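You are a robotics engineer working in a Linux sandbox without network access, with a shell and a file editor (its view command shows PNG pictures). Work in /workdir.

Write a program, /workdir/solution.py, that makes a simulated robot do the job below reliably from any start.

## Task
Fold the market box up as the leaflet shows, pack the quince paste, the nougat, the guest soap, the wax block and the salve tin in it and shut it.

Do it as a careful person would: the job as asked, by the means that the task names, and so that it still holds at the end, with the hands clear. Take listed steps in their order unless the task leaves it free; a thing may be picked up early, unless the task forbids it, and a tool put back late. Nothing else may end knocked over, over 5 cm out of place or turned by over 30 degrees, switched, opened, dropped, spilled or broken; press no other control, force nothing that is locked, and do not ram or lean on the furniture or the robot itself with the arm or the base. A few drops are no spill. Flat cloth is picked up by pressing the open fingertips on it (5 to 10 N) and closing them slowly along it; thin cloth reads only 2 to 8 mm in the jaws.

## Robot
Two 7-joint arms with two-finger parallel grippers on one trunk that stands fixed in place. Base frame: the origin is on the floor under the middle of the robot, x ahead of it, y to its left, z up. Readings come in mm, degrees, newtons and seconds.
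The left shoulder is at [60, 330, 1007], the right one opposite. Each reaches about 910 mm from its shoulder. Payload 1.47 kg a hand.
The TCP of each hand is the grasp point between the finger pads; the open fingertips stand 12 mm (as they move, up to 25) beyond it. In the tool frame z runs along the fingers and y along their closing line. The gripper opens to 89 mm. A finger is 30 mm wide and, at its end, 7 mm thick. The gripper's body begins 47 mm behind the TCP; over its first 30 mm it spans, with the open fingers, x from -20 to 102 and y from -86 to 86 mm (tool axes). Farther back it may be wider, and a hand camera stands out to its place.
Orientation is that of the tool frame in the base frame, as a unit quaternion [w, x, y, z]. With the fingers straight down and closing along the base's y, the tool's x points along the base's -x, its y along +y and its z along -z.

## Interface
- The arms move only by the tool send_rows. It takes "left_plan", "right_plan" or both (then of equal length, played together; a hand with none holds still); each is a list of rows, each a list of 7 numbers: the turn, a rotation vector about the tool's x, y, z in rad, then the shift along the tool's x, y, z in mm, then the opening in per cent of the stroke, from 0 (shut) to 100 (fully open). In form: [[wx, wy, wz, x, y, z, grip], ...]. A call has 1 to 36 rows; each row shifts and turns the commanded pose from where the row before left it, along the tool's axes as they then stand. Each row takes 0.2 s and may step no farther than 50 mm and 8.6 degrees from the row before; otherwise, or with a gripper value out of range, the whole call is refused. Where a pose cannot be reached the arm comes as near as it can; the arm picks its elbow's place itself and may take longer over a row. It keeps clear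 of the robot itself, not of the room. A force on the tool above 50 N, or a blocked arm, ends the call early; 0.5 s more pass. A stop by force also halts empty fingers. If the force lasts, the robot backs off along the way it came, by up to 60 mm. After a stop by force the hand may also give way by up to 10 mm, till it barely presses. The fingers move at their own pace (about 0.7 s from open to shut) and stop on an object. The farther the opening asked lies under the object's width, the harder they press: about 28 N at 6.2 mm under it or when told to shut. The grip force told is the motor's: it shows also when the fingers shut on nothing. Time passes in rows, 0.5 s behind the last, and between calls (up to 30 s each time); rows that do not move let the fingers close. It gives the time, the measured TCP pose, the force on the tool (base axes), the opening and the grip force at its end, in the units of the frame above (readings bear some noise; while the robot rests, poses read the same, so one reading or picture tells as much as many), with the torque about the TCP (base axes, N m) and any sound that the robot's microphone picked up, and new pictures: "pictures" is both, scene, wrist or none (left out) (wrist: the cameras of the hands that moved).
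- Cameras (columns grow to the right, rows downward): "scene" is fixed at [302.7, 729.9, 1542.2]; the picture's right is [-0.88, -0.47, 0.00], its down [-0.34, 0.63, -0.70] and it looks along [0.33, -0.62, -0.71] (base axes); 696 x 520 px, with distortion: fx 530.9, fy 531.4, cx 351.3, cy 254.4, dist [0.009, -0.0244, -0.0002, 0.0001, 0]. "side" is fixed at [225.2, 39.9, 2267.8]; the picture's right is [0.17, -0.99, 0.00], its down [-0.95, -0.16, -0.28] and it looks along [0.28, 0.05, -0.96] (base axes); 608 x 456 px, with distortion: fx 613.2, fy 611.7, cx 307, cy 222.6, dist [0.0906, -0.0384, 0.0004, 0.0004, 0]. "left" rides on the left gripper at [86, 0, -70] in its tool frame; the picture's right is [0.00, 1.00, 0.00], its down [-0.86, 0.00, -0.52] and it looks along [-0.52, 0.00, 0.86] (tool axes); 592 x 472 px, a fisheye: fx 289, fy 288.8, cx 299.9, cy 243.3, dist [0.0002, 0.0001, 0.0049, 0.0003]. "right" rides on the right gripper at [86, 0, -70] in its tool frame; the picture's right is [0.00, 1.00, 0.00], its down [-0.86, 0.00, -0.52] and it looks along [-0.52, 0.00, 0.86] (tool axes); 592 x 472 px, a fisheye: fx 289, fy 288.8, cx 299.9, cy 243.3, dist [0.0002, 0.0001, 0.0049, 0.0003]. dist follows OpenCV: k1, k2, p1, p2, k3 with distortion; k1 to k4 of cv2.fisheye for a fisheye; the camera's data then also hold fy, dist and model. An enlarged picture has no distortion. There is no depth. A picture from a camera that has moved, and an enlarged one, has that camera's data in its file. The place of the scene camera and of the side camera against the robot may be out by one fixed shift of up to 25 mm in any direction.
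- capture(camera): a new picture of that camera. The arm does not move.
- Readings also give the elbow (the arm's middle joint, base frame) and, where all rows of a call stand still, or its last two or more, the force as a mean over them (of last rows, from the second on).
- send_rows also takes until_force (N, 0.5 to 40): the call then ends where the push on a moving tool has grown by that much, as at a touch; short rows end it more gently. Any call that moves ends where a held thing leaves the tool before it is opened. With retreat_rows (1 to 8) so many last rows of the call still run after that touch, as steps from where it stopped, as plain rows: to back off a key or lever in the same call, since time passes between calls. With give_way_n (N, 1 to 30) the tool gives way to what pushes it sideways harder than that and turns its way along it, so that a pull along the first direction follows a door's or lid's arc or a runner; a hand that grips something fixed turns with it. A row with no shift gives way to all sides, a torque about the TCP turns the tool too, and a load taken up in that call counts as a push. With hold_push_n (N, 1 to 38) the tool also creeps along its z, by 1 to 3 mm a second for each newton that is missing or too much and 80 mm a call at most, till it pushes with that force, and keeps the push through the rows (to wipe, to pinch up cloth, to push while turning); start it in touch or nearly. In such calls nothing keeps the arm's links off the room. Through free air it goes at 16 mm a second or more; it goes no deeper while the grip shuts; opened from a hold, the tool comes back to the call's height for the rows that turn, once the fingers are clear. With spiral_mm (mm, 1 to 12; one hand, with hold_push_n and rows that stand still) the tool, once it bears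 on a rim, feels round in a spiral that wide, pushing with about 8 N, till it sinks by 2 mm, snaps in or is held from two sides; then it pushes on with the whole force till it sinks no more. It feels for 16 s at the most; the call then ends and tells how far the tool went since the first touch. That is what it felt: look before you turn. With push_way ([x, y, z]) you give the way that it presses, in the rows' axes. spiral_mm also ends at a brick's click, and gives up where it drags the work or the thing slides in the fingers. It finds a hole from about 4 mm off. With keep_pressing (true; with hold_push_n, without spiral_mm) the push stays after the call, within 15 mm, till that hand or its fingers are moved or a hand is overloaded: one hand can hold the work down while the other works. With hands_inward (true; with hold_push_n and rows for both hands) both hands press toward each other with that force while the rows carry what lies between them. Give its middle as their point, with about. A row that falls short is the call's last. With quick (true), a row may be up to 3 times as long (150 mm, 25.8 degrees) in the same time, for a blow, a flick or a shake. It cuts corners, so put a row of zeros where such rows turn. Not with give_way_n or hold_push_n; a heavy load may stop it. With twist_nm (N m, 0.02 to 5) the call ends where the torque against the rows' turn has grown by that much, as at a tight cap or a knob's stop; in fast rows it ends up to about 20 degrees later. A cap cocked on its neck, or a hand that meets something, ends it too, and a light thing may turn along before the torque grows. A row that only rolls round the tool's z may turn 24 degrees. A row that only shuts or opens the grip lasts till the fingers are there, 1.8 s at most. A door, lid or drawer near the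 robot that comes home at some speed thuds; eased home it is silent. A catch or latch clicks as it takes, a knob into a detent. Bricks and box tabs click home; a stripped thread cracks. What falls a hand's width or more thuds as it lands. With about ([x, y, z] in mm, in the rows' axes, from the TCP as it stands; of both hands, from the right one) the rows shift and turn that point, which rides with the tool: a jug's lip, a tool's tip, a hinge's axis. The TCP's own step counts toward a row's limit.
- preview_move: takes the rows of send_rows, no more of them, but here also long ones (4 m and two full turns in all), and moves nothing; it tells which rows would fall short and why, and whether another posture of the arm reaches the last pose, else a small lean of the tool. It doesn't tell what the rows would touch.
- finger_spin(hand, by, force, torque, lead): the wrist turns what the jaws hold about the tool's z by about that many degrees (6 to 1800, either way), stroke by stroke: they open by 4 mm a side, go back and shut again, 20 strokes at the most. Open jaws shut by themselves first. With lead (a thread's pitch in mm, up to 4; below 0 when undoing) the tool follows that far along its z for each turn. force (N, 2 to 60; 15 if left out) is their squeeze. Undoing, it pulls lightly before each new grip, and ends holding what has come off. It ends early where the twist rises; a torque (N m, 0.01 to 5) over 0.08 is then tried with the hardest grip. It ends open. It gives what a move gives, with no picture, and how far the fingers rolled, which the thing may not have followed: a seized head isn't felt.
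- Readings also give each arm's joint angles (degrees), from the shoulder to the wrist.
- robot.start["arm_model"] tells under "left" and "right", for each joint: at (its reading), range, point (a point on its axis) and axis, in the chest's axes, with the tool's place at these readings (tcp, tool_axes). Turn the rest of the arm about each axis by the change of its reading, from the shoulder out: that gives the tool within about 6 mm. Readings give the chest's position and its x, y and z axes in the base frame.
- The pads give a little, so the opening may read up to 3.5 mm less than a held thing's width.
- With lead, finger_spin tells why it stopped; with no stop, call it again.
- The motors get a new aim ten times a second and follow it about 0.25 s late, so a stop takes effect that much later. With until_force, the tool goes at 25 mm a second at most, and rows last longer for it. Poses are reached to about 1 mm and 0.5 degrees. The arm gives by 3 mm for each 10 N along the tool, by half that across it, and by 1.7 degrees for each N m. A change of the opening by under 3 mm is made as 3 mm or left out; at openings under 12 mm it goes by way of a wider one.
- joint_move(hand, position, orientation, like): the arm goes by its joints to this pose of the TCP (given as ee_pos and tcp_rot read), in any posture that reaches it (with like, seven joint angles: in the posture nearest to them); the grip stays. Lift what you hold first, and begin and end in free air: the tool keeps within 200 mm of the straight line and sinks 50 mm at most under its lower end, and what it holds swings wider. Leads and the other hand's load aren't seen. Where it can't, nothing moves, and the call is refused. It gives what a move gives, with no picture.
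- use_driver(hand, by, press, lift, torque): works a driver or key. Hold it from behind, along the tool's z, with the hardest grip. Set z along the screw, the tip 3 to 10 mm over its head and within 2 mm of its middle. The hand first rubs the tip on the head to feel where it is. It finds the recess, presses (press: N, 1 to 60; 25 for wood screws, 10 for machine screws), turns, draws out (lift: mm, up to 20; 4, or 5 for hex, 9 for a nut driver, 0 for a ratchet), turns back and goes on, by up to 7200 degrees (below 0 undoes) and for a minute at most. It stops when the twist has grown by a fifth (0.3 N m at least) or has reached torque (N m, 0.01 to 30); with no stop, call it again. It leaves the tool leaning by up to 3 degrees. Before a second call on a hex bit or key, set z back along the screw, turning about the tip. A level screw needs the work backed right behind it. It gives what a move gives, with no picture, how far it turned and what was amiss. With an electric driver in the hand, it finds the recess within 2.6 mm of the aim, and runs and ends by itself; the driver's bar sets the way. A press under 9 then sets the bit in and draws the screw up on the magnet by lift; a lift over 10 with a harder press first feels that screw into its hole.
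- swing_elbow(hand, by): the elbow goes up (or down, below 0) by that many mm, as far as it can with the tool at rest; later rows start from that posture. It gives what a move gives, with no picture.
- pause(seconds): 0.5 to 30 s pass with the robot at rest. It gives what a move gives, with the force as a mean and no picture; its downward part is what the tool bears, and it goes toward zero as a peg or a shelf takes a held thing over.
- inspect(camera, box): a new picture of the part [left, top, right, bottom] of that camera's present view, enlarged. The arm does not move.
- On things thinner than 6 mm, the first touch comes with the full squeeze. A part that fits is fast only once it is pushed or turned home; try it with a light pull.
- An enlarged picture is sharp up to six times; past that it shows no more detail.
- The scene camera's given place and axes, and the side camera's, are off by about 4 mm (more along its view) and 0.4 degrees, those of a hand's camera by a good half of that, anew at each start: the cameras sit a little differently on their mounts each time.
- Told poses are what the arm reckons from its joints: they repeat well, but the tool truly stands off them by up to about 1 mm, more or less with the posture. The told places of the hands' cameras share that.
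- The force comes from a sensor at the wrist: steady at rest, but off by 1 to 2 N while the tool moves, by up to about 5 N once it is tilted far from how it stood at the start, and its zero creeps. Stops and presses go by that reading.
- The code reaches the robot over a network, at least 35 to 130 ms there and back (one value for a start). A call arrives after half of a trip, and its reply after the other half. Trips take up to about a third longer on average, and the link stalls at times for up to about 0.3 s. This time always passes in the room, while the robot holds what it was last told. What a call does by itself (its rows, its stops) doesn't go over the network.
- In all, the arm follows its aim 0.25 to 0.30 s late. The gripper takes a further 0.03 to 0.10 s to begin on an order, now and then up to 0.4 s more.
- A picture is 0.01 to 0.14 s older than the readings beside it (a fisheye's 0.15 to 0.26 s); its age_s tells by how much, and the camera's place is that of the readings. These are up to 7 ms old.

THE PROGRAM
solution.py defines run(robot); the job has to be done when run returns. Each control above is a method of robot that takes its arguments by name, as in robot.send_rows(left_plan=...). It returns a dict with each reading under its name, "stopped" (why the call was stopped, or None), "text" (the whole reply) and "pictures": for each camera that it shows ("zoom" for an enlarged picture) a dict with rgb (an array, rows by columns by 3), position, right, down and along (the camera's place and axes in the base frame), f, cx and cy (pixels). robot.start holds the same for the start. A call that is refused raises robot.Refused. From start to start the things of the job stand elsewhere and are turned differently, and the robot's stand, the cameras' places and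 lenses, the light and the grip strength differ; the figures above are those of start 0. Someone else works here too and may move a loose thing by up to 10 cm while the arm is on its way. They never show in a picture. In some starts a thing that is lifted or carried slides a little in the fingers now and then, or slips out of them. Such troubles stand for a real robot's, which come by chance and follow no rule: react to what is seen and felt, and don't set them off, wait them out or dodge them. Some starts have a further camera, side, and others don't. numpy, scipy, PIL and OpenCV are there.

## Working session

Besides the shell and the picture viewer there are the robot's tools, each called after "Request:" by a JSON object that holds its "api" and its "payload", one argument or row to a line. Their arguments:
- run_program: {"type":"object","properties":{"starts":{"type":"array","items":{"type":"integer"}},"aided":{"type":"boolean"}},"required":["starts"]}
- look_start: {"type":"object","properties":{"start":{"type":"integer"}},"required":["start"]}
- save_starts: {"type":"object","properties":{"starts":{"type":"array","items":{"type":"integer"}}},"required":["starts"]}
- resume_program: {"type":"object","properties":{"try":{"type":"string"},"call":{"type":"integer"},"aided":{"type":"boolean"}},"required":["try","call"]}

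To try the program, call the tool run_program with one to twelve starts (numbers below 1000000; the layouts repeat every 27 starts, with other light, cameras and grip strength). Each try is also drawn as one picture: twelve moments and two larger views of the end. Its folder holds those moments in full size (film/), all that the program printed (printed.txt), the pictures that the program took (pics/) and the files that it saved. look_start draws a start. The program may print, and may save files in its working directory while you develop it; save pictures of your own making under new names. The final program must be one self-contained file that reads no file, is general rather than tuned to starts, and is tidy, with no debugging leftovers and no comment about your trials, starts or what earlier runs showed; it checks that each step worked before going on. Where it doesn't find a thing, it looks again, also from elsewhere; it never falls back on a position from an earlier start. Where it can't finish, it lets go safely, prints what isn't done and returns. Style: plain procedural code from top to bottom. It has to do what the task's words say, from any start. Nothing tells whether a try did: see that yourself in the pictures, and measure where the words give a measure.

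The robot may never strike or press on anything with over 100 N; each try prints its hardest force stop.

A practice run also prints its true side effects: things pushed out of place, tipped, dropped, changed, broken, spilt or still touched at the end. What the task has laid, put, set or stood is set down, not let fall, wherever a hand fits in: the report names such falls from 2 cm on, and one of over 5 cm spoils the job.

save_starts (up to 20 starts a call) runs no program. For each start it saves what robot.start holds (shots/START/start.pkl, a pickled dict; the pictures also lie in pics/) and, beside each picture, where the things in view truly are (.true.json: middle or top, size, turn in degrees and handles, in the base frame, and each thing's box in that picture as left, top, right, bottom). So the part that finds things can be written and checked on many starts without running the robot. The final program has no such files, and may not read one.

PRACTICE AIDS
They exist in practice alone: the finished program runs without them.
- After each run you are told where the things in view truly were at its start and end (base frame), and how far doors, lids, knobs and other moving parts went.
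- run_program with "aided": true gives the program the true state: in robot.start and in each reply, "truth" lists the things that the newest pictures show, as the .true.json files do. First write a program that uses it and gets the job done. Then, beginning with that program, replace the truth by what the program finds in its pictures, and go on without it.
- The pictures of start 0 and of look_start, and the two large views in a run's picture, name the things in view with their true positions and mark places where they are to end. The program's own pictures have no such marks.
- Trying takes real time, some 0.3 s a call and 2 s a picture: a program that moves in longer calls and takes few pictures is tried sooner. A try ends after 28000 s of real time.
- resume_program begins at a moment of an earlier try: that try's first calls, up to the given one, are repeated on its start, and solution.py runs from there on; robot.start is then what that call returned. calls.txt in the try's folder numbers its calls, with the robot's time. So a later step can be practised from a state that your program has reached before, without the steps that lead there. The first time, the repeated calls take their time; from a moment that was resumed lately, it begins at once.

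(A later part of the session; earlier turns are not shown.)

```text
The box is folded, packed and shut.

start 144: the program ran to its end; ended at 553 s after 341 calls; force stops 0; side effects: none; picture: runs/065_start144/film.png
truly, at the start (base frame, mm): market box middle [629.0, 61.0, 741.0], turned 12.0 degrees; quince paste middle [844.0, -217.0, 750.0], turned -97.0 degrees; market box inside top [628.0, 62.0, 742.0], turned 12.0 degrees; nougat middle [632.0, -215.0, 750.0], turned 166.0 degrees; guest soap middle [761.0, -254.0, 750.0], turned 81.0 degrees; wax block middle [677.0, 453.0, 750.0], turned 51.0 degrees; salve tin middle [782.0, 305.0, 750.0], turned 178.0 degrees; market box left lid wing middle [490.0, 226.0, 741.0], turned to 0.0 degrees (shut 90.0, open 0.0); market box left back ear middle [500.0, 131.0, 741.0], turned to 0.0 degrees (shut 90.0, open 0.0); market box lid middle [589.0, 244.0, 741.0], turned to -0.0 degrees (shut 90.0, open 0.0); market box left side middle [519.0, 37.0, 741.0], turned to -0.0 degrees (shut 90.0, open 0.0); market box back wall middle [609.0, 154.0, 741.0], turned to -0.0 degrees (shut 90.0, open 0.0); market box lid flap middle [571.0, 329.0, 741.0], turned to 0.0 degrees (shut 90.0, open 0.0); market box right lid wing middle [688.0, 268.0, 741.0], turned to 0.0 degrees (shut 90.0, open 0.0); market box left front ear middle [540.0, -58.0, 741.0], turned to -0.0 degrees (shut 90.0, open 0.0); market box right back ear middle [718.0, 177.0, 741.0], turned to 0.0 degrees (shut 90.0, open 0.0)
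truly, at the end (base frame, mm): market box middle [625.0, -18.0, 741.0], turned 0.0 degrees; quince paste middle [664.0, -47.0, 752.0], turned -1.0 degrees; market box inside top [625.0, -17.0, 742.0], turned 0.0 degrees; nougat middle [587.0, -45.0, 752.0], turned 0.0 degrees; guest soap middle [626.0, 11.0, 752.0], turned -91.0 degrees; wax block middle [573.0, 7.0, 752.0], turned 59.0 degrees; salve tin middle [679.0, 4.0, 752.0], turned -149.0 degrees; market box left front ear middle [568.0, -86.0, 766.0], turned to 89.6 degrees (shut 90.0, open 0.0); market box wall top middle [625.0, -86.0, 792.0], turned to 84.1 degrees (shut 90.0, open 0.0); market box front wall middle [625.0, -89.0, 767.0], turned to 89.5 degrees (shut 90.0, open 0.0); market box inner wall middle [625.0, -83.0, 767.0], turned to 95.0 degrees (shut 90.0, open 0.0); market box left back ear middle [567.0, 50.0, 766.0], turned to 89.5 degrees (shut 90.0, open 0.0); market box lid flap middle [625.0, -79.0, 768.0], turned to 86.5 degrees (shut 90.0, open 0.0); market box left side middle [539.0, -18.0, 767.0], turned to 90.2 degrees (shut 90.0, open 0.0); market box left lid wing middle [543.0, -15.0, 771.0], turned to 92.4 degrees (shut 90.0, open 0.0); market box back wall middle [625.0, 53.0, 767.0], turned to 87.6 degrees (shut 90.0, open 0.0)
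truly, parts that move: market box left lid wing turns from 90 (shut) to 0 (open) degrees: 0 at the start, -0.2 to 172 on the way, 92.4 at the end; market box left back ear turns from 90 (shut) to 0 (open) degrees: 0 at the start, -5.2 to 167.5 on the way, 89.5 at the end; market box lid turns from 90 (shut) to 0 (open) degrees: -0 at the start, -0.8 to 93.3 on the way, 93.3 at the end; market box left side turns from 90 (shut) to 0 (open) degrees: -0 at the start, -0.8 to 138.9 on the way, 90.2 at the end; market box back wall turns from 90 (shut) to 0 (open) degrees: -0 at the start, -1.8 to 90.5 on the way, 87.6 at the end; market box lid flap turns from 90 (shut) to 0 (open) degrees: 0 at the start, 0 to 103.1 on the way, 86.5 at the end; market box right lid wing turns from 90 (shut) to 0 (open) degrees: 0 at the start, -0.1 to 172 on the way, 92.3 at the end; market box left front ear turns from 90 (shut) to 0 (open) degrees: -0 at the start, -5.3 to 170.8 on the way, 89.6 at the end
The box is folded, packed and shut.

start 147: the program ran to its end; ended at 560 s after 338 calls; force stops 0; side effects: none; picture: runs/065_start147/film.png
truly, at the start (base frame, mm): market box middle [653.0, 74.0, 741.0], turned 31.0 degrees; quince paste middle [563.0, -210.0, 750.0], turned 101.0 degrees; market box inside top [652.0, 75.0, 742.0], turned 31.0 degrees; nougat middle [693.0, -190.0, 750.0], turned 17.0 degrees; guest soap middle [697.0, -341.0, 750.0], turned 135.0 degrees; wax block middle [899.0, 391.0, 750.0], turned 7.0 degrees; salve tin middle [586.0, 478.0, 750.0], turned 147.0 degrees; market box left lid wing middle [467.0, 185.0, 741.0], turned to 0.0 degrees (shut 90.0, open 0.0); market box lid flap middle [511.0, 309.0,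 741.0], turned to 0.0 degrees (shut 90.0, open 0.0); market box lid middle [556.0, 234.0, 741.0], turned to -0.0 degrees (shut 90.0, open 0.0); market box left back ear middle [508.0, 98.0, 741.0], turned to 0.0 degrees (shut 90.0, open 0.0); market box back wall middle [603.0, 156.0, 741.0], turned to -0.0 degrees (shut 90.0, open 0.0); market box right lid wing middle [641.0, 289.0, 741.0], turned to 0.0 degrees (shut 90.0, open 0.0); market box left side middle [557.0, 16.0, 741.0], turned to 0.0 degrees (shut 90.0, open 0.0)
truly, at the end (base frame, mm): market box middle [628.0, -18.0, 741.0], turned 0.0 degrees; quince paste middle [667.0, -46.0, 752.0], turned -1.0 degrees; market box inside top [628.0, -16.0, 742.0], turned 0.0 degrees; nougat middle [589.0, -47.0, 752.0], turned -179.0 degrees; guest soap middle [631.0, 13.0, 752.0], turned -90.0 degrees; wax block middle [575.0, 8.0, 752.0], turned 0.0 degrees; salve tin middle [680.0, 5.0, 752.0], turned 134.0 degrees; market box left front ear middle [570.0, -85.0, 766.0], turned to 89.6 degrees (shut 90.0, open 0.0); market box wall top middle [627.0, -86.0, 792.0], turned to 84.3 degrees (shut 90.0, open 0.0); market box front wall middle [627.0, -89.0, 767.0], turned to 89.5 degrees (shut 90.0, open 0.0); market box inner wall middle [627.0, -82.0, 767.0], turned to 94.8 degrees (shut 90.0, open 0.0); market box left back ear middle [569.0, 51.0, 766.0], turned to 89.5 degrees (shut 90.0, open 0.0); market box lid flap middle [627.0, -78.0, 771.0], turned to 87.5 degrees (shut 90.0, open 0.0); market box left side middle [541.0, -17.0, 767.0], turned to 89.9 degrees (shut 90.0, open 0.0); market box left lid wing middle [546.0, -14.0, 773.0], turned to 93.1 degrees (shut 90.0, open 0.0); market box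 back wall middle [628.0, 54.0, 767.0], turned to 87.6 degrees (shut 90.0, open 0.0)
truly, parts that move: market box left lid wing turns from 90 (shut) to 0 (open) degrees: 0 at the start, -0.1 to 172 on the way, 93.1 at the end; market box lid flap turns from 90 (shut) to 0 (open) degrees: 0 at the start, 0 to 102.1 on the way, 87.5 at the end; market box lid turns from 90 (shut) to 0 (open) degrees: -0 at the start, -0.8 to 92.2 on the way, 92.2 at the end; market box left back ear turns from 90 (shut) to 0 (open) degrees: 0 at the start, -2.4 to 170.2 on the way, 89.5 at the end; market box back wall turns from 90 (shut) to 0 (open) degrees: -0 at the start, -1.8 to 90.5 on the way, 87.6 at the end; market box right lid wing turns from 90 (shut) to 0 (open) degrees: 0 at the start, 0 to 172 on the way, 92.2 at the end; market box left side turns from 90 (shut) to 0 (open) degrees: 0 at the start, -6.7 to 137.2 on the way, 89.9 at the end; market box left front ear turns from 90 (shut) to 0 (open) degrees: -0 at the start, -2.4 to 169.2 on the way, 89.6 at the end
The box is folded, packed and shut.

start 149: the program ran to its end; ended at 534 s after 313 calls; force stops 1, the hardest at 50 N; side effects: none; picture: runs/065_start149/film.png
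truly, at the start (base frame, mm): market box middle [589.0, 50.0, 741.0], turned -12.0 degrees; quince paste middle [669.0, -251.0, 750.0], turned -2.0 degrees; market box inside top [589.0, 51.0, 742.0], turned -12.0 degrees; nougat middle [545.0, -330.0, 750.0], turned -72.0 degrees; guest soap middle [769.0, -348.0, 750.0], turned -11.0 degrees; wax block middle [784.0, 370.0, 750.0], turned -107.0 degrees; salve tin middle [639.0, 387.0, 750.0], turned 86.0 degrees; market box left back ear middle [499.0, 166.0, 741.0], turned to 0.0 degrees (shut 90.0, open 0.0); market box left lid wing middle [529.0, 258.0, 741.0], turned to 0.0 degrees (shut 90.0, open 0.0); market box back wall middle [608.0, 144.0, 741.0], turned to -0.0 degrees (shut 90.0, open 0.0); market box left side middle [479.0, 73.0, 741.0], turned to -0.0 degrees (shut 90.0, open 0.0); market box lid middle [627.0, 233.0, 741.0], turned to 0.0 degrees (shut 90.0, open 0.0); market box lid flap middle [645.0, 319.0, 741.0], turned to 0.0 degrees (shut 90.0, open 0.0); market box left front ear middle [460.0, -22.0, 741.0], turned to -0.0 degrees (shut 90.0, open 0.0); market box right lid wing middle [727.0, 216.0, 741.0], turned to 0.0 degrees (shut 90.0, open 0.0); market box right back ear middle [717.0, 120.0, 741.0], turned to 0.0 degrees (shut 90.0, open 0.0)
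truly, at the end (base frame, mm): market box middle [584.0, -15.0, 741.0], turned -1.0 degrees; quince paste middle [625.0, -43.0, 752.0], turned 178.0 degrees; market box inside top [585.0, -13.0, 742.0], turned -1.0 degrees; nougat middle [543.0, -45.0, 752.0], turned 179.0 degrees; guest soap middle [586.0, 16.0, 752.0], turned 87.0 degrees; wax block middle [535.0, 13.0, 752.0], turned -123.0 degrees; salve tin middle [639.0, 9.0, 752.0], turned 72.0 degrees; market box left front ear middle [526.0, -81.0, 766.0], turned to 89.6 degrees (shut 90.0, open 0.0); market box wall top middle [583.0, -83.0, 792.0], turned to 84.0 degrees (shut 90.0, open 0.0); market box front wall middle [583.0, -86.0, 767.0], turned to 89.5 degrees (shut 90.0, open 0.0); market box inner wall middle [583.0, -79.0, 767.0], turned to 95.1 degrees (shut 90.0, open 0.0); market box left back ear middle [528.0, 54.0, 766.0], turned to 89.5 degrees (shut 90.0, open 0.0); market box lid flap middle [583.0, -76.0, 769.0], turned to 86.7 degrees (shut 90.0, open 0.0); market box back wall middle [586.0, 57.0, 767.0], turned to 87.6 degrees (shut 90.0, open 0.0); market box right front ear middle [640.0, -84.0, 767.0], turned to 89.6 degrees (shut 90.0, open 0.0); market box left side middle [498.0, -13.0, 767.0], turned to 90.1 degrees (shut 90.0, open 0.0)
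truly, parts that move: market box left back ear turns from 90 (shut) to 0 (open) degrees: 0 at the start, -4.8 to 169.8 on the way, 89.5 at the end; market box left lid wing turns from 90 (shut) to 0 (open) degrees: 0 at the start, -0.1 to 172 on the way, 92.1 at the end; market box back wall turns from 90 (shut) to 0 (open) degrees: -0 at the start, -1.7 to 90.5 on the way, 87.6 at the end; market box left side turns from 90 (shut) to 0 (open) degrees: -0 at the start, -0 to 138.6 on the way, 90.1 at the end; market box lid turns from 90 (shut) to 0 (open) degrees: 0 at the start, -1.3 to 93.1 on the way, 93.1 at the end; market box lid flap turns from 90 (shut) to 0 (open) degrees: 0 at the start, 0 to 103.5 on the way, 86.7 at the end; market box left front ear turns from 90 (shut) to 0 (open) degrees: -0 at the start, -4.8 to 170 on the way, 89.6 at the end; market box right lid wing turns from 90 (shut) to 0 (open) degrees: 0 at the start, 0 to 172 on the way, 91.6 at the end
A try was broken off: stopped in row 7 (right hand): the force on the tool passed its limit at 50 N (the readings are from after the stop); the commanded pose is now the measured one.
The box is folded, packed and shut.

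start 150: the program ran to its end; ended at 539 s after 306 calls; force stops 0; side effects: none; picture: runs/065_start150/film.png
truly, at the start (base frame, mm): market box middle [636.0, 13.0, 741.0], turned -9.0 degrees; quince paste middle [613.0, -247.0, 750.0], turned -86.0 degrees; market box inside top [636.0, 15.0, 742.0], turned -9.0 degrees; nougat middle [833.0, -278.0, 750.0], turned -165.0 degrees; guest soap middle [782.0, -146.0, 750.0], turned -180.0 degrees; wax block middle [539.0, 431.0, 750.0], turned -140.0 degrees; salve tin middle [747.0, 363.0, 750.0], turned 43.0 degrees; market box left front ear middle [511.0, -65.0, 741.0], turned to -0.0 degrees (shut 90.0, open 0.0); market box left back ear middle [541.0, 125.0, 741.0], turned to 0.0 degrees (shut 90.0, open 0.0); market box left lid wing middle [566.0, 218.0, 741.0], turned to 0.0 degrees (shut 90.0, open 0.0); market box inner wall middle [612.0, -137.0, 741.0], turned to -0.0 degrees (shut 90.0, open 0.0); market box left side middle [526.0, 31.0, 741.0], turned to -0.0 degrees (shut 90.0, open 0.0); market box wall top middle [616.0, -109.0, 741.0], turned to -0.0 degrees (shut 90.0, open 0.0); market box front wall middle [621.0, -81.0, 741.0], turned to -0.0 degrees (shut 90.0, open 0.0); market box lid middle [666.0, 198.0, 741.0], turned to 0.0 degrees (shut 90.0, open 0.0); market box back wall middle [651.0, 108.0, 741.0], turned to -0.0 degrees (shut 90.0, open 0.0)
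truly, at the end (base frame, mm): market box middle [573.0, -17.0, 741.0], turned 0.0 degrees; quince paste middle [611.0, -48.0, 752.0], turned -4.0 degrees; market box inside top [573.0, -16.0, 742.0], turned 0.0 degrees; nougat middle [534.0, -46.0, 752.0], turned 0.0 degrees; guest soap middle [573.0, 10.0, 752.0], turned 89.0 degrees; wax block middle [522.0, 7.0, 752.0], turned -121.0 degrees; salve tin middle [626.0, 4.0, 752.0], turned 44.0 degrees; market box left front ear middle [516.0, -85.0, 766.0], turned to 89.6 degrees (shut 90.0, open 0.0); market box wall top middle [573.0, -85.0, 792.0], turned to 84.1 degrees (shut 90.0, open 0.0); market box front wall middle [573.0, -88.0, 767.0], turned to 89.5 degrees (shut 90.0, open 0.0); market box inner wall middle [573.0, -82.0, 767.0], turned to 95.1 degrees (shut 90.0, open 0.0); market box lid flap middle [573.0, -78.0, 769.0], turned to 86.6 degrees (shut 90.0, open 0.0); market box left back ear middle [514.0, 51.0, 766.0], turned to 89.5 degrees (shut 90.0, open 0.0); market box back wall middle [573.0, 54.0, 767.0], turned to 87.6 degrees (shut 90.0, open 0.0); market box right front ear middle [630.0, -85.0, 767.0], turned to 89.6 degrees (shut 90.0, open 0.0); market box left side middle [486.0, -17.0, 767.0], turned to 89.9 degrees (shut 90.0, open 0.0)
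truly, parts that move: market box left front ear turns from 90 (shut) to 0 (open) degrees: -0 at the start, -5.4 to 168.3 on the way, 89.6 at the end; market box left back ear turns from 90 (shut) to 0 (open) degrees: 0 at the start, -5.4 to 168.6 on the way, 89.5 at the end; market box left lid wing turns from 90 (shut) to 0 (open) degrees: 0 at the start, -0.2 to 172 on the way, 93.2 at the end; market box inner wall turns from 90 (shut) to 0 (open) degrees: -0 at the start, -0.1 to 108.2 on the way, 95.1 at the end; market box left side turns from 90 (shut) to 0 (open) degrees: -0 at the start, -0 to 138.9 on the way, 89.9 at the end; market box wall top turns from 90 (shut) to 0 (open) degrees: -0 at the start, -0.1 to 99.6 on the way, 84.1 at the end; market box front wall turns from 90 (shut) to 0 (open) degrees: -0 at the start, -0.7 to 91 on the way, 89.5 at the end; market box lid turns from 90 (shut) to 0 (open) degrees: 0 at the start, -0.8 to 93.2 on the way, 93.2 at the end
The box is folded, packed and shut.

start 151: the program ran to its end; ended at 531 s after 313 calls; force stops 0; side effects: none; picture: runs/065_start151/film.png
truly, at the start (base frame, mm): market box middle [594.0, -73.0, 741.0], turned -24.0 degrees; quince paste middle [839.0, -330.0, 750.0], turned -139.0 degrees; market box inside top [594.0, -71.0, 742.0], turned -24.0 degrees; nougat middle [530.0, -299.0, 750.0], turned -125.0 degrees; guest soap middle [677.0, -277.0, 750.0], turned 114.0 degrees; wax block middle [535.0, 409.0, 750.0], turned -63.0 degrees; salve tin middle [719.0, 276.0, 750.0], turned 70.0 degrees; market box inner wall middle [532.0, -211.0, 741.0], turned to -0.0 degrees (shut 90.0, open 0.0); market box wall top middle [543.0, -186.0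, 741.0], turned to -0.0 degrees (shut 90.0, open 0.0); market box left lid wing middle [579.0, 143.0, 741.0], turned to 0.0 degrees (shut 90.0, open 0.0); market box left front ear middle [453.0, -116.0, 741.0], turned to -0.0 degrees (shut 90.0, open 0.0); market box left back ear middle [531.0, 60.0, 741.0], turned to 0.0 degrees (shut 90.0, open 0.0); market box front wall middle [555.0, -160.0, 741.0], turned to -0.0 degrees (shut 90.0, open 0.0); market box left side middle [492.0, -27.0, 741.0], turned to -0.0 degrees (shut 90.0, open 0.0); market box right front ear middle [656.0, -206.0, 741.0], turned to -0.0 degrees (shut 90.0, open 0.0); market box lid middle [670.0, 99.0, 741.0], turned to 0.0 degrees (shut 90.0, open 0.0)
truly, at the end (base frame, mm): market box middle [574.0, -16.0, 741.0], turned 0.0 degrees; quince paste middle [613.0, -44.0, 752.0], turned -1.0 degrees; market box inside top [574.0, -15.0, 742.0], turned 0.0 degrees; nougat middle [537.0, -48.0, 752.0], turned 2.0 degrees; guest soap middle [575.0, 14.0, 752.0], turned -90.0 degrees; wax block middle [521.0, 9.0, 752.0], turned -61.0 degrees; salve tin middle [629.0, 5.0, 752.0], turned 75.0 degrees; market box left front ear middle [518.0, -84.0, 766.0], turned to 89.6 degrees (shut 90.0, open 0.0); market box wall top middle [574.0, -84.0, 792.0], turned to 84.0 degrees (shut 90.0, open 0.0); market box front wall middle [574.0, -87.0, 767.0], turned to 89.5 degrees (shut 90.0, open 0.0); market box inner wall middle [574.0, -81.0, 767.0], turned to 95.2 degrees (shut 90.0, open 0.0); market box lid flap middle [574.0, -77.0, 768.0], turned to 86.2 degrees (shut 90.0, open 0.0); market box left back ear middle [516.0, 52.0, 766.0], turned to 89.5 degrees (shut 90.0, open 0.0); market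 box back wall middle [574.0, 56.0, 767.0], turned to 87.6 degrees (shut 90.0, open 0.0); market box right front ear middle [632.0, -84.0, 767.0], turned to 89.6 degrees (shut 90.0, open 0.0); market box left side middle [488.0, -16.0, 767.0], turned to 90.1 degrees (shut 90.0, open 0.0)
truly, parts that move: market box inner wall turns from 90 (shut) to 0 (open) degrees: -0 at the start, -0 to 107 on the way, 95.2 at the end; market box wall top turns from 90 (shut) to 0 (open) degrees: -0 at the start, -0 to 99.7 on the way, 84 at the end; market box left lid wing turns from 90 (shut) to 0 (open) degrees: 0 at the start, -0.1 to 172 on the way, 92.4 at the end; market box left front ear turns from 90 (shut) to 0 (open) degrees: -0 at the start, -3.7 to 169 on the way, 89.6 at the end; market box left back ear turns from 90 (shut) to 0 (open) degrees: 0 at the start, -3.7 to 172 on the way, 89.5 at the end; market box front wall turns from 90 (shut) to 0 (open) degrees: -0 at the start, -0.7 to 91 on the way, 89.5 at the end; market box left side turns from 90 (shut) to 0 (open) degrees: -0 at the start, -0 to 137.9 on the way, 90.1 at the end; market box right front ear turns from 90 (shut) to 0 (open) degrees: -0 at the start, -3.9 to 167.9 on the way, 89.6 at the end
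The box is folded, packed and shut.

start 152: the program ran to its end; ended at 550 s after 319 calls; force stops 0; side effects: none; picture: runs/065_start152/film.png
truly, at the start (base frame, mm): market box middle [629.0, 45.0, 741.0], turned -3.0 degrees; quince paste middle [658.0, -265.0, 750.0], turned -93.0 degrees; market box inside top [629.0, 47.0, 742.0], turned -3.0 degrees; nougat middle [710.0, -386.0, 750.0], turned -15.0 degrees; guest soap middle [869.0, -343.0, 750.0], turned 30.0 degrees; wax block middle [700.0, 416.0, 750.0], turned 117.0 degrees; salve tin middle [849.0, 282.0, 750.0], turned 55.0 degrees; market box left back ear middle [523.0, 147.0, 741.0], turned to 0.0 degrees (shut 90.0, open 0.0); market box left side middle [518.0, 52.0, 741.0], turned to -0.0 degrees (shut 90.0, open 0.0); market box inner wall middle [620.0, -106.0, 741.0], turned to -0.0 degrees (shut 90.0, open 0.0); market box left lid wing middle [539.0, 242.0, 741.0], turned to 0.0 degrees (shut 90.0, open 0.0); market box left front ear middle [512.0, -45.0, 741.0], turned to -0.0 degrees (shut 90.0, open 0.0); market box wall top middle [622.0, -79.0, 741.0], turned to -0.0 degrees (shut 90.0, open 0.0); market box back wall middle [635.0, 141.0, 741.0], turned to -0.0 degrees (shut 90.0, open 0.0); market box front wall middle [623.0, -51.0, 741.0], turned to -0.0 degrees (shut 90.0, open 0.0); market box lid middle [640.0, 232.0, 741.0], turned to 0.0 degrees (shut 90.0, open 0.0)
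truly, at the end (base frame, mm): market box middle [625.0, -17.0, 741.0], turned -1.0 degrees; quince paste middle [664.0, -46.0, 752.0], turned -1.0 degrees; market box inside top [625.0, -16.0, 742.0], turned -1.0 degrees; nougat middle [586.0, -44.0, 752.0], turned 179.0 degrees; guest soap middle [627.0, 12.0, 752.0], turned -91.0 degrees; wax block middle [572.0, 7.0, 752.0], turned 118.0 degrees; salve tin middle [678.0, 5.0, 752.0], turned 80.0 degrees; market box left front ear middle [567.0, -85.0, 766.0], turned to 89.6 degrees (shut 90.0, open 0.0); market box wall top middle [624.0, -86.0, 792.0], turned to 83.6 degrees (shut 90.0, open 0.0); market box front wall middle [624.0, -88.0, 767.0], turned to 89.5 degrees (shut 90.0, open 0.0); market box left back ear middle [567.0, 51.0, 766.0], turned to 89.5 degrees (shut 90.0, open 0.0); market box inner wall middle [624.0, -82.0, 768.0], turned to 95.5 degrees (shut 90.0, open 0.0); market box lid flap middle [624.0, -78.0, 771.0], turned to 87.4 degrees (shut 90.0, open 0.0); market box left side middle [538.0, -16.0, 767.0], turned to 90.1 degrees (shut 90.0, open 0.0); market box left lid wing middle [543.0, -13.0, 773.0], turned to 93.1 degrees (shut 90.0, open 0.0); market box back wall middle [625.0, 54.0, 767.0], turned to 87.6 degrees (shut 90.0, open 0.0)
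truly, parts that move: market box left back ear turns from 90 (shut) to 0 (open) degrees: 0 at the start, -4.2 to 171.7 on the way, 89.5 at the end; market box left side turns from 90 (shut) to 0 (open) degrees: -0 at the start, -0.5 to 138.3 on the way, 90.1 at the end; market box inner wall turns from 90 (shut) to 0 (open) degrees: -0 at the start, -0.1 to 108.4 on the way, 95.5 at the end; market box left lid wing turns from 90 (shut) to 0 (open) degrees: 0 at the start, -0.1 to 172 on the way, 93.1 at the end; market box left front ear turns from 90 (shut) to 0 (open) degrees: -0 at the start, -4.3 to 168.4 on the way, 89.6 at the end; market box wall top turns from 90 (shut) to 0 (open) degrees: -0 at the start, -0.2 to 99.6 on the way, 83.6 at the end; market box back wall turns from 90 (shut) to 0 (open) degrees: -0 at the start, -1.8 to 90.5 on the way, 87.6 at the end; market box front wall turns from 90 (shut) to 0 (open) degrees: -0 at the start, -0.8 to 91 on the way, 89.5 at the end
The box is folded, packed and shut.

start 154: the program ran to its end; ended at 525 s after 306 calls; force stops 0; side effects: none; picture: runs/065_start154/film.png
truly, at the start (base frame, mm): market box middle [621.0, -9.0, 741.0], turned 26.0 degrees; quince paste middle [510.0, -193.0, 750.0], turned -177.0 degrees; market box inside top [620.0, -8.0, 742.0], turned 26.0 degrees; nougat middle [686.0, -346.0, 750.0], turned 116.0 degrees; guest soap middle [569.0, -293.0, 750.0], turned -152.0 degrees; wax block middle [625.0, 350.0, 750.0], turned 13.0 degrees; salve tin middle [791.0, 230.0, 750.0], turned 83.0 degrees; market box left lid wing middle [445.0, 117.0, 741.0], turned to 0.0 degrees (shut 90.0, open 0.0); market box left back ear middle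 [479.0, 27.0, 741.0], turned to 0.0 degrees (shut 90.0, open 0.0); market box lid middle [537.0, 159.0, 741.0], turned to -0.0 degrees (shut 90.0, open 0.0); market box lid flap middle [499.0, 237.0, 741.0], turned to 0.0 degrees (shut 90.0, open 0.0); market box back wall middle [578.0, 77.0, 741.0], turned to -0.0 degrees (shut 90.0, open 0.0); market box left side middle [521.0, -59.0, 741.0], turned to -0.0 degrees (shut 90.0, open 0.0); market box right lid wing middle [627.0, 207.0, 741.0], turned to 0.0 degrees (shut 90.0, open 0.0)
truly, at the end (base frame, mm): market box middle [576.0, -16.0, 741.0], turned 0.0 degrees; quince paste middle [614.0, -45.0, 752.0], turned 0.0 degrees; market box inside top [576.0, -15.0, 742.0], turned 0.0 degrees; nougat middle [538.0, -47.0, 752.0], turned 3.0 degrees; guest soap middle [577.0, 12.0, 752.0], turned 90.0 degrees; wax block middle [524.0, 9.0, 752.0], turned -2.0 degrees; salve tin middle [631.0, 5.0, 752.0], turned 76.0 degrees; market box left front ear middle [519.0, -84.0, 766.0], turned to 89.6 degrees (shut 90.0, open 0.0); market box wall top middle [576.0, -84.0, 792.0], turned to 84.3 degrees (shut 90.0, open 0.0); market box front wall middle [576.0, -87.0, 767.0], turned to 89.5 degrees (shut 90.0, open 0.0); market box inner wall middle [576.0, -81.0, 767.0], turned to 94.8 degrees (shut 90.0, open 0.0); market box lid flap middle [576.0, -77.0, 772.0], turned to 88.2 degrees (shut 90.0, open 0.0); market box left back ear middle [518.0, 52.0, 766.0], turned to 90.1 degrees (shut 90.0, open 0.0); market box back wall middle [577.0, 55.0, 767.0], turned to 87.9 degrees (shut 90.0, open 0.0); market box right front ear middle [633.0, -85.0, 767.0], turned to 89.6 degrees (shut 90.0, open 0.0); market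 box left lid wing middle [495.0, -13.0, 773.0], turned to 92.4 degrees (shut 90.0, open 0.0)
truly, parts that move: market box left lid wing turns from 90 (shut) to 0 (open) degrees: 0 at the start, -0.1 to 172 on the way, 92.4 at the end; market box left back ear turns from 90 (shut) to 0 (open) degrees: 0 at the start, -6.1 to 169.8 on the way, 90.1 at the end; market box lid turns from 90 (shut) to 0 (open) degrees: -0 at the start, -0.8 to 91.6 on the way, 91.6 at the end; market box lid flap turns from 90 (shut) to 0 (open) degrees: 0 at the start, 0 to 106 on the way, 88.2 at the end; market box back wall turns from 90 (shut) to 0 (open) degrees: -0 at the start, -1.9 to 90.5 on the way, 87.9 at the end; market box left side turns from 90 (shut) to 0 (open) degrees: -0 at the start, -0.1 to 139.4 on the way, 90.2 at the end; market box right lid wing turns from 90 (shut) to 0 (open) degrees: 0 at the start, 0 to 172 on the way, 92.9 at the end; market box left front ear turns from 90 (shut) to 0 (open) degrees: -0 at the start, -6.1 to 172 on the way, 89.6 at the end
The box is folded, packed and shut.

start 158: the program ran to its end; ended at 567 s after 345 calls; force stops 0; side effects: none; picture: runs/065_start158/film.png
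truly, at the start (base frame, mm): market box middle [618.0, 95.0, 741.0], turned 23.0 degrees; quince paste middle [576.0, -149.0, 750.0], turned -27.0 degrees; market box inside top [618.0, 96.0, 742.0], turned 23.0 degrees; nougat middle [509.0, -261.0, 750.0], turned 107.0 degrees; guest soap middle [778.0, -129.0, 750.0], turned -74.0 degrees; wax block middle [619.0, 484.0, 750.0], turned 98.0 degrees; salve tin middle [779.0, 349.0, 750.0], turned 79.0 degrees; market box left front ear middle [553.0, -38.0, 741.0], turned to -0.0 degrees (shut 90.0, open 0.0); market box left side middle [516.0, 51.0, 741.0], turned to -0.0 degrees (shut 90.0, open 0.0); market box left back ear middle [479.0, 139.0, 741.0], turned to 0.0 degrees (shut 90.0, open 0.0); market box front wall middle [656.0, 6.0, 741.0], turned to -0.0 degrees (shut 90.0, open 0.0); market box wall top middle [667.0, -20.0, 741.0], turned to -0.0 degrees (shut 90.0, open 0.0); market box inner wall middle [677.0, -45.0, 741.0], turned to -0.0 degrees (shut 90.0, open 0.0)
truly, at the end (base frame, mm): market box middle [574.0, -17.0, 741.0], turned 0.0 degrees; quince paste middle [612.0, -45.0, 752.0], turned 180.0 degrees; market box inside top [574.0, -15.0, 742.0], turned 0.0 degrees; nougat middle [537.0, -47.0, 752.0], turned 3.0 degrees; guest soap middle [575.0, 12.0, 752.0], turned 90.0 degrees; wax block middle [524.0, 8.0, 752.0], turned 59.0 degrees; salve tin middle [628.0, 5.0, 752.0], turned 74.0 degrees; market box left front ear middle [517.0, -85.0, 766.0], turned to 89.6 degrees (shut 90.0, open 0.0); market box wall top middle [574.0, -85.0, 792.0], turned to 84.5 degrees (shut 90.0, open 0.0); market box front wall middle [574.0, -87.0, 767.0], turned to 89.5 degrees (shut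 90.0, open 0.0); market box inner wall middle [574.0, -81.0, 767.0], turned to 94.7 degrees (shut 90.0, open 0.0); market box lid flap middle [574.0, -77.0, 771.0], turned to 87.4 degrees (shut 90.0, open 0.0); market box left back ear middle [515.0, 51.0, 766.0], turned to 89.5 degrees (shut 90.0, open 0.0); market box back wall middle [574.0, 55.0, 767.0], turned to 87.6 degrees (shut 90.0, open 0.0); market box right front ear middle [632.0, -84.0, 767.0], turned to 89.6 degrees (shut 90.0, open 0.0); market box left lid wing middle [493.0, -14.0, 772.0], turned to 92.2 degrees (shut 90.0, open 0.0)
truly, parts that move: market box left front ear turns from 90 (shut) to 0 (open) degrees: -0 at the start, -4.1 to 167.9 on the way, 89.6 at the end; market box left side turns from 90 (shut) to 0 (open) degrees: -0 at the start, -1 to 138.2 on the way, 90.1 at the end; market box left back ear turns from 90 (shut) to 0 (open) degrees: 0 at the start, -4.1 to 170.7 on the way, 89.5 at the end; market box front wall turns from 90 (shut) to 0 (open) degrees: -0 at the start, -0.7 to 90.8 on the way, 89.5 at the end; market box wall top turns from 90 (shut) to 0 (open) degrees: -0 at the start, -0.1 to 100.1 on the way, 84.5 at the end; market box inner wall turns from 90 (shut) to 0 (open) degrees: -0 at the start, -0 to 108.3 on the way, 94.7 at the end; market box lid flap turns from 90 (shut) to 0 (open) degrees: 0 at the start, 0 to 106.4 on the way, 87.4 at the end; market box right lid wing turns from 90 (shut) to 0 (open) degrees: 0 at the start, 0 to 172 on the way, 92.3 at the end
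The box is folded, packed and shut.

start 159: the program ran to its end; ended at 586 s after 350 calls; force stops 0; side effects: none; picture: runs/065_start159/film.png
truly, at the start (base frame, mm): market box middle [566.0, -119.0, 741.0], turned 24.0 degrees; quince paste middle [455.0, -293.0, 750.0], turned -73.0 degrees; market box inside top [565.0, -118.0, 742.0], turned 24.0 degrees; nougat middle [532.0, -404.0, 750.0], turned -94.0 degrees; guest soap middle [776.0, -380.0, 750.0], turned -41.0 degrees; wax block middle [569.0, 231.0, 750.0], turned -166.0 degrees; salve tin middle [642.0, 333.0, 750.0], turned 149.0 degrees; market box left front ear middle [504.0, -253.0, 741.0], turned to -0.0 degrees (shut 90.0, open 0.0); market box lid flap middle [453.0, 131.0, 741.0], turned to 0.0 degrees (shut 90.0, open 0.0); market box lid middle [489.0, 52.0, 741.0], turned to -0.0 degrees (shut 90.0, open 0.0); market box inner wall middle [628.0, -258.0, 741.0], turned to -0.0 degrees (shut 90.0, open 0.0); market box left lid wing middle [395.0, 13.0, 741.0], turned to 0.0 degrees (shut 90.0, open 0.0); market box wall top middle [617.0, -233.0, 741.0], turned to -0.0 degrees (shut 90.0, open 0.0); market box right lid wing middle [580.0, 96.0, 741.0], turned to 0.0 degrees (shut 90.0, open 0.0); market box front wall middle [605.0, -207.0, 741.0], turned to -0.0 degrees (shut 90.0, open 0.0); market box left side middle [464.0, -165.0, 741.0], turned to -0.0 degrees (shut 90.0, open 0.0)
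truly, at the end (base frame, mm): market box middle [525.0, -17.0, 741.0], turned -1.0 degrees; quince paste middle [564.0, -49.0, 752.0], turned 1.0 degrees; market box inside top [525.0, -15.0, 742.0], turned -1.0 degrees; guest soap middle [527.0, 15.0, 752.0], turned -92.0 degrees; wax block middle [473.0, 10.0, 752.0], turned 178.0 degrees; salve tin middle [577.0, 8.0, 752.0], turned 148.0 degrees; market box wall top middle [524.0, -85.0, 792.0], turned to 84.3 degrees (shut 90.0, open 0.0); market box left front ear middle [467.0, -84.0, 766.0], turned to 89.6 degrees (shut 90.0, open 0.0); market box front wall middle [524.0, -88.0, 767.0], turned to 89.5 degrees (shut 90.0, open 0.0); market box inner wall middle [524.0, -81.0, 767.0], turned to 94.8 degrees (shut 90.0, open 0.0); market box lid flap middle [524.0, -77.0, 772.0], turned to 87.7 degrees (shut 90.0, open 0.0); market box left back ear middle [467.0, 52.0, 766.0], turned to 89.5 degrees (shut 90.0, open 0.0); market box right front ear middle [582.0, -85.0, 767.0], turned to 89.6 degrees (shut 90.0, open 0.0); market box back wall middle [526.0, 55.0, 767.0], turned to 87.5 degrees (shut 90.0, open 0.0); market box left lid wing middle [444.0, -13.0, 773.0], turned to 92.0 degrees (shut 90.0, open 0.0); market box left side middle [439.0, -16.0, 767.0], turned to 90.2 degrees (shut 90.0, open 0.0)
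truly, parts that move: market box left front ear turns from 90 (shut) to 0 (open) degrees: -0 at the start, -5.1 to 169.2 on the way, 89.6 at the end; market box lid flap turns from 90 (shut) to 0 (open) degrees: 0 at the start, 0 to 106.2 on the way, 87.7 at the end; market box lid turns from 90 (shut) to 0 (open) degrees: -0 at the start, -0.7 to 92 on the way, 92 at the end; market box inner wall turns from 90 (shut) to 0 (open) degrees: -0 at the start, -0 to 108 on the way, 94.8 at the end; market box left lid wing turns from 90 (shut) to 0 (open) degrees: 0 at the start, -0.2 to 172 on the way, 92 at the end; market box wall top turns from 90 (shut) to 0 (open) degrees: -0 at the start, -0.1 to 99.9 on the way, 84.3 at the end; market box right lid wing turns from 90 (shut) to 0 (open) degrees: 0 at the start, -0.1 to 172 on the way, 92.4 at the end; market box front wall turns from 90 (shut) to 0 (open) degrees: -0 at the start, -0.8 to 91 on the way, 89.5 at the end
The box is folded, packed and shut.
```

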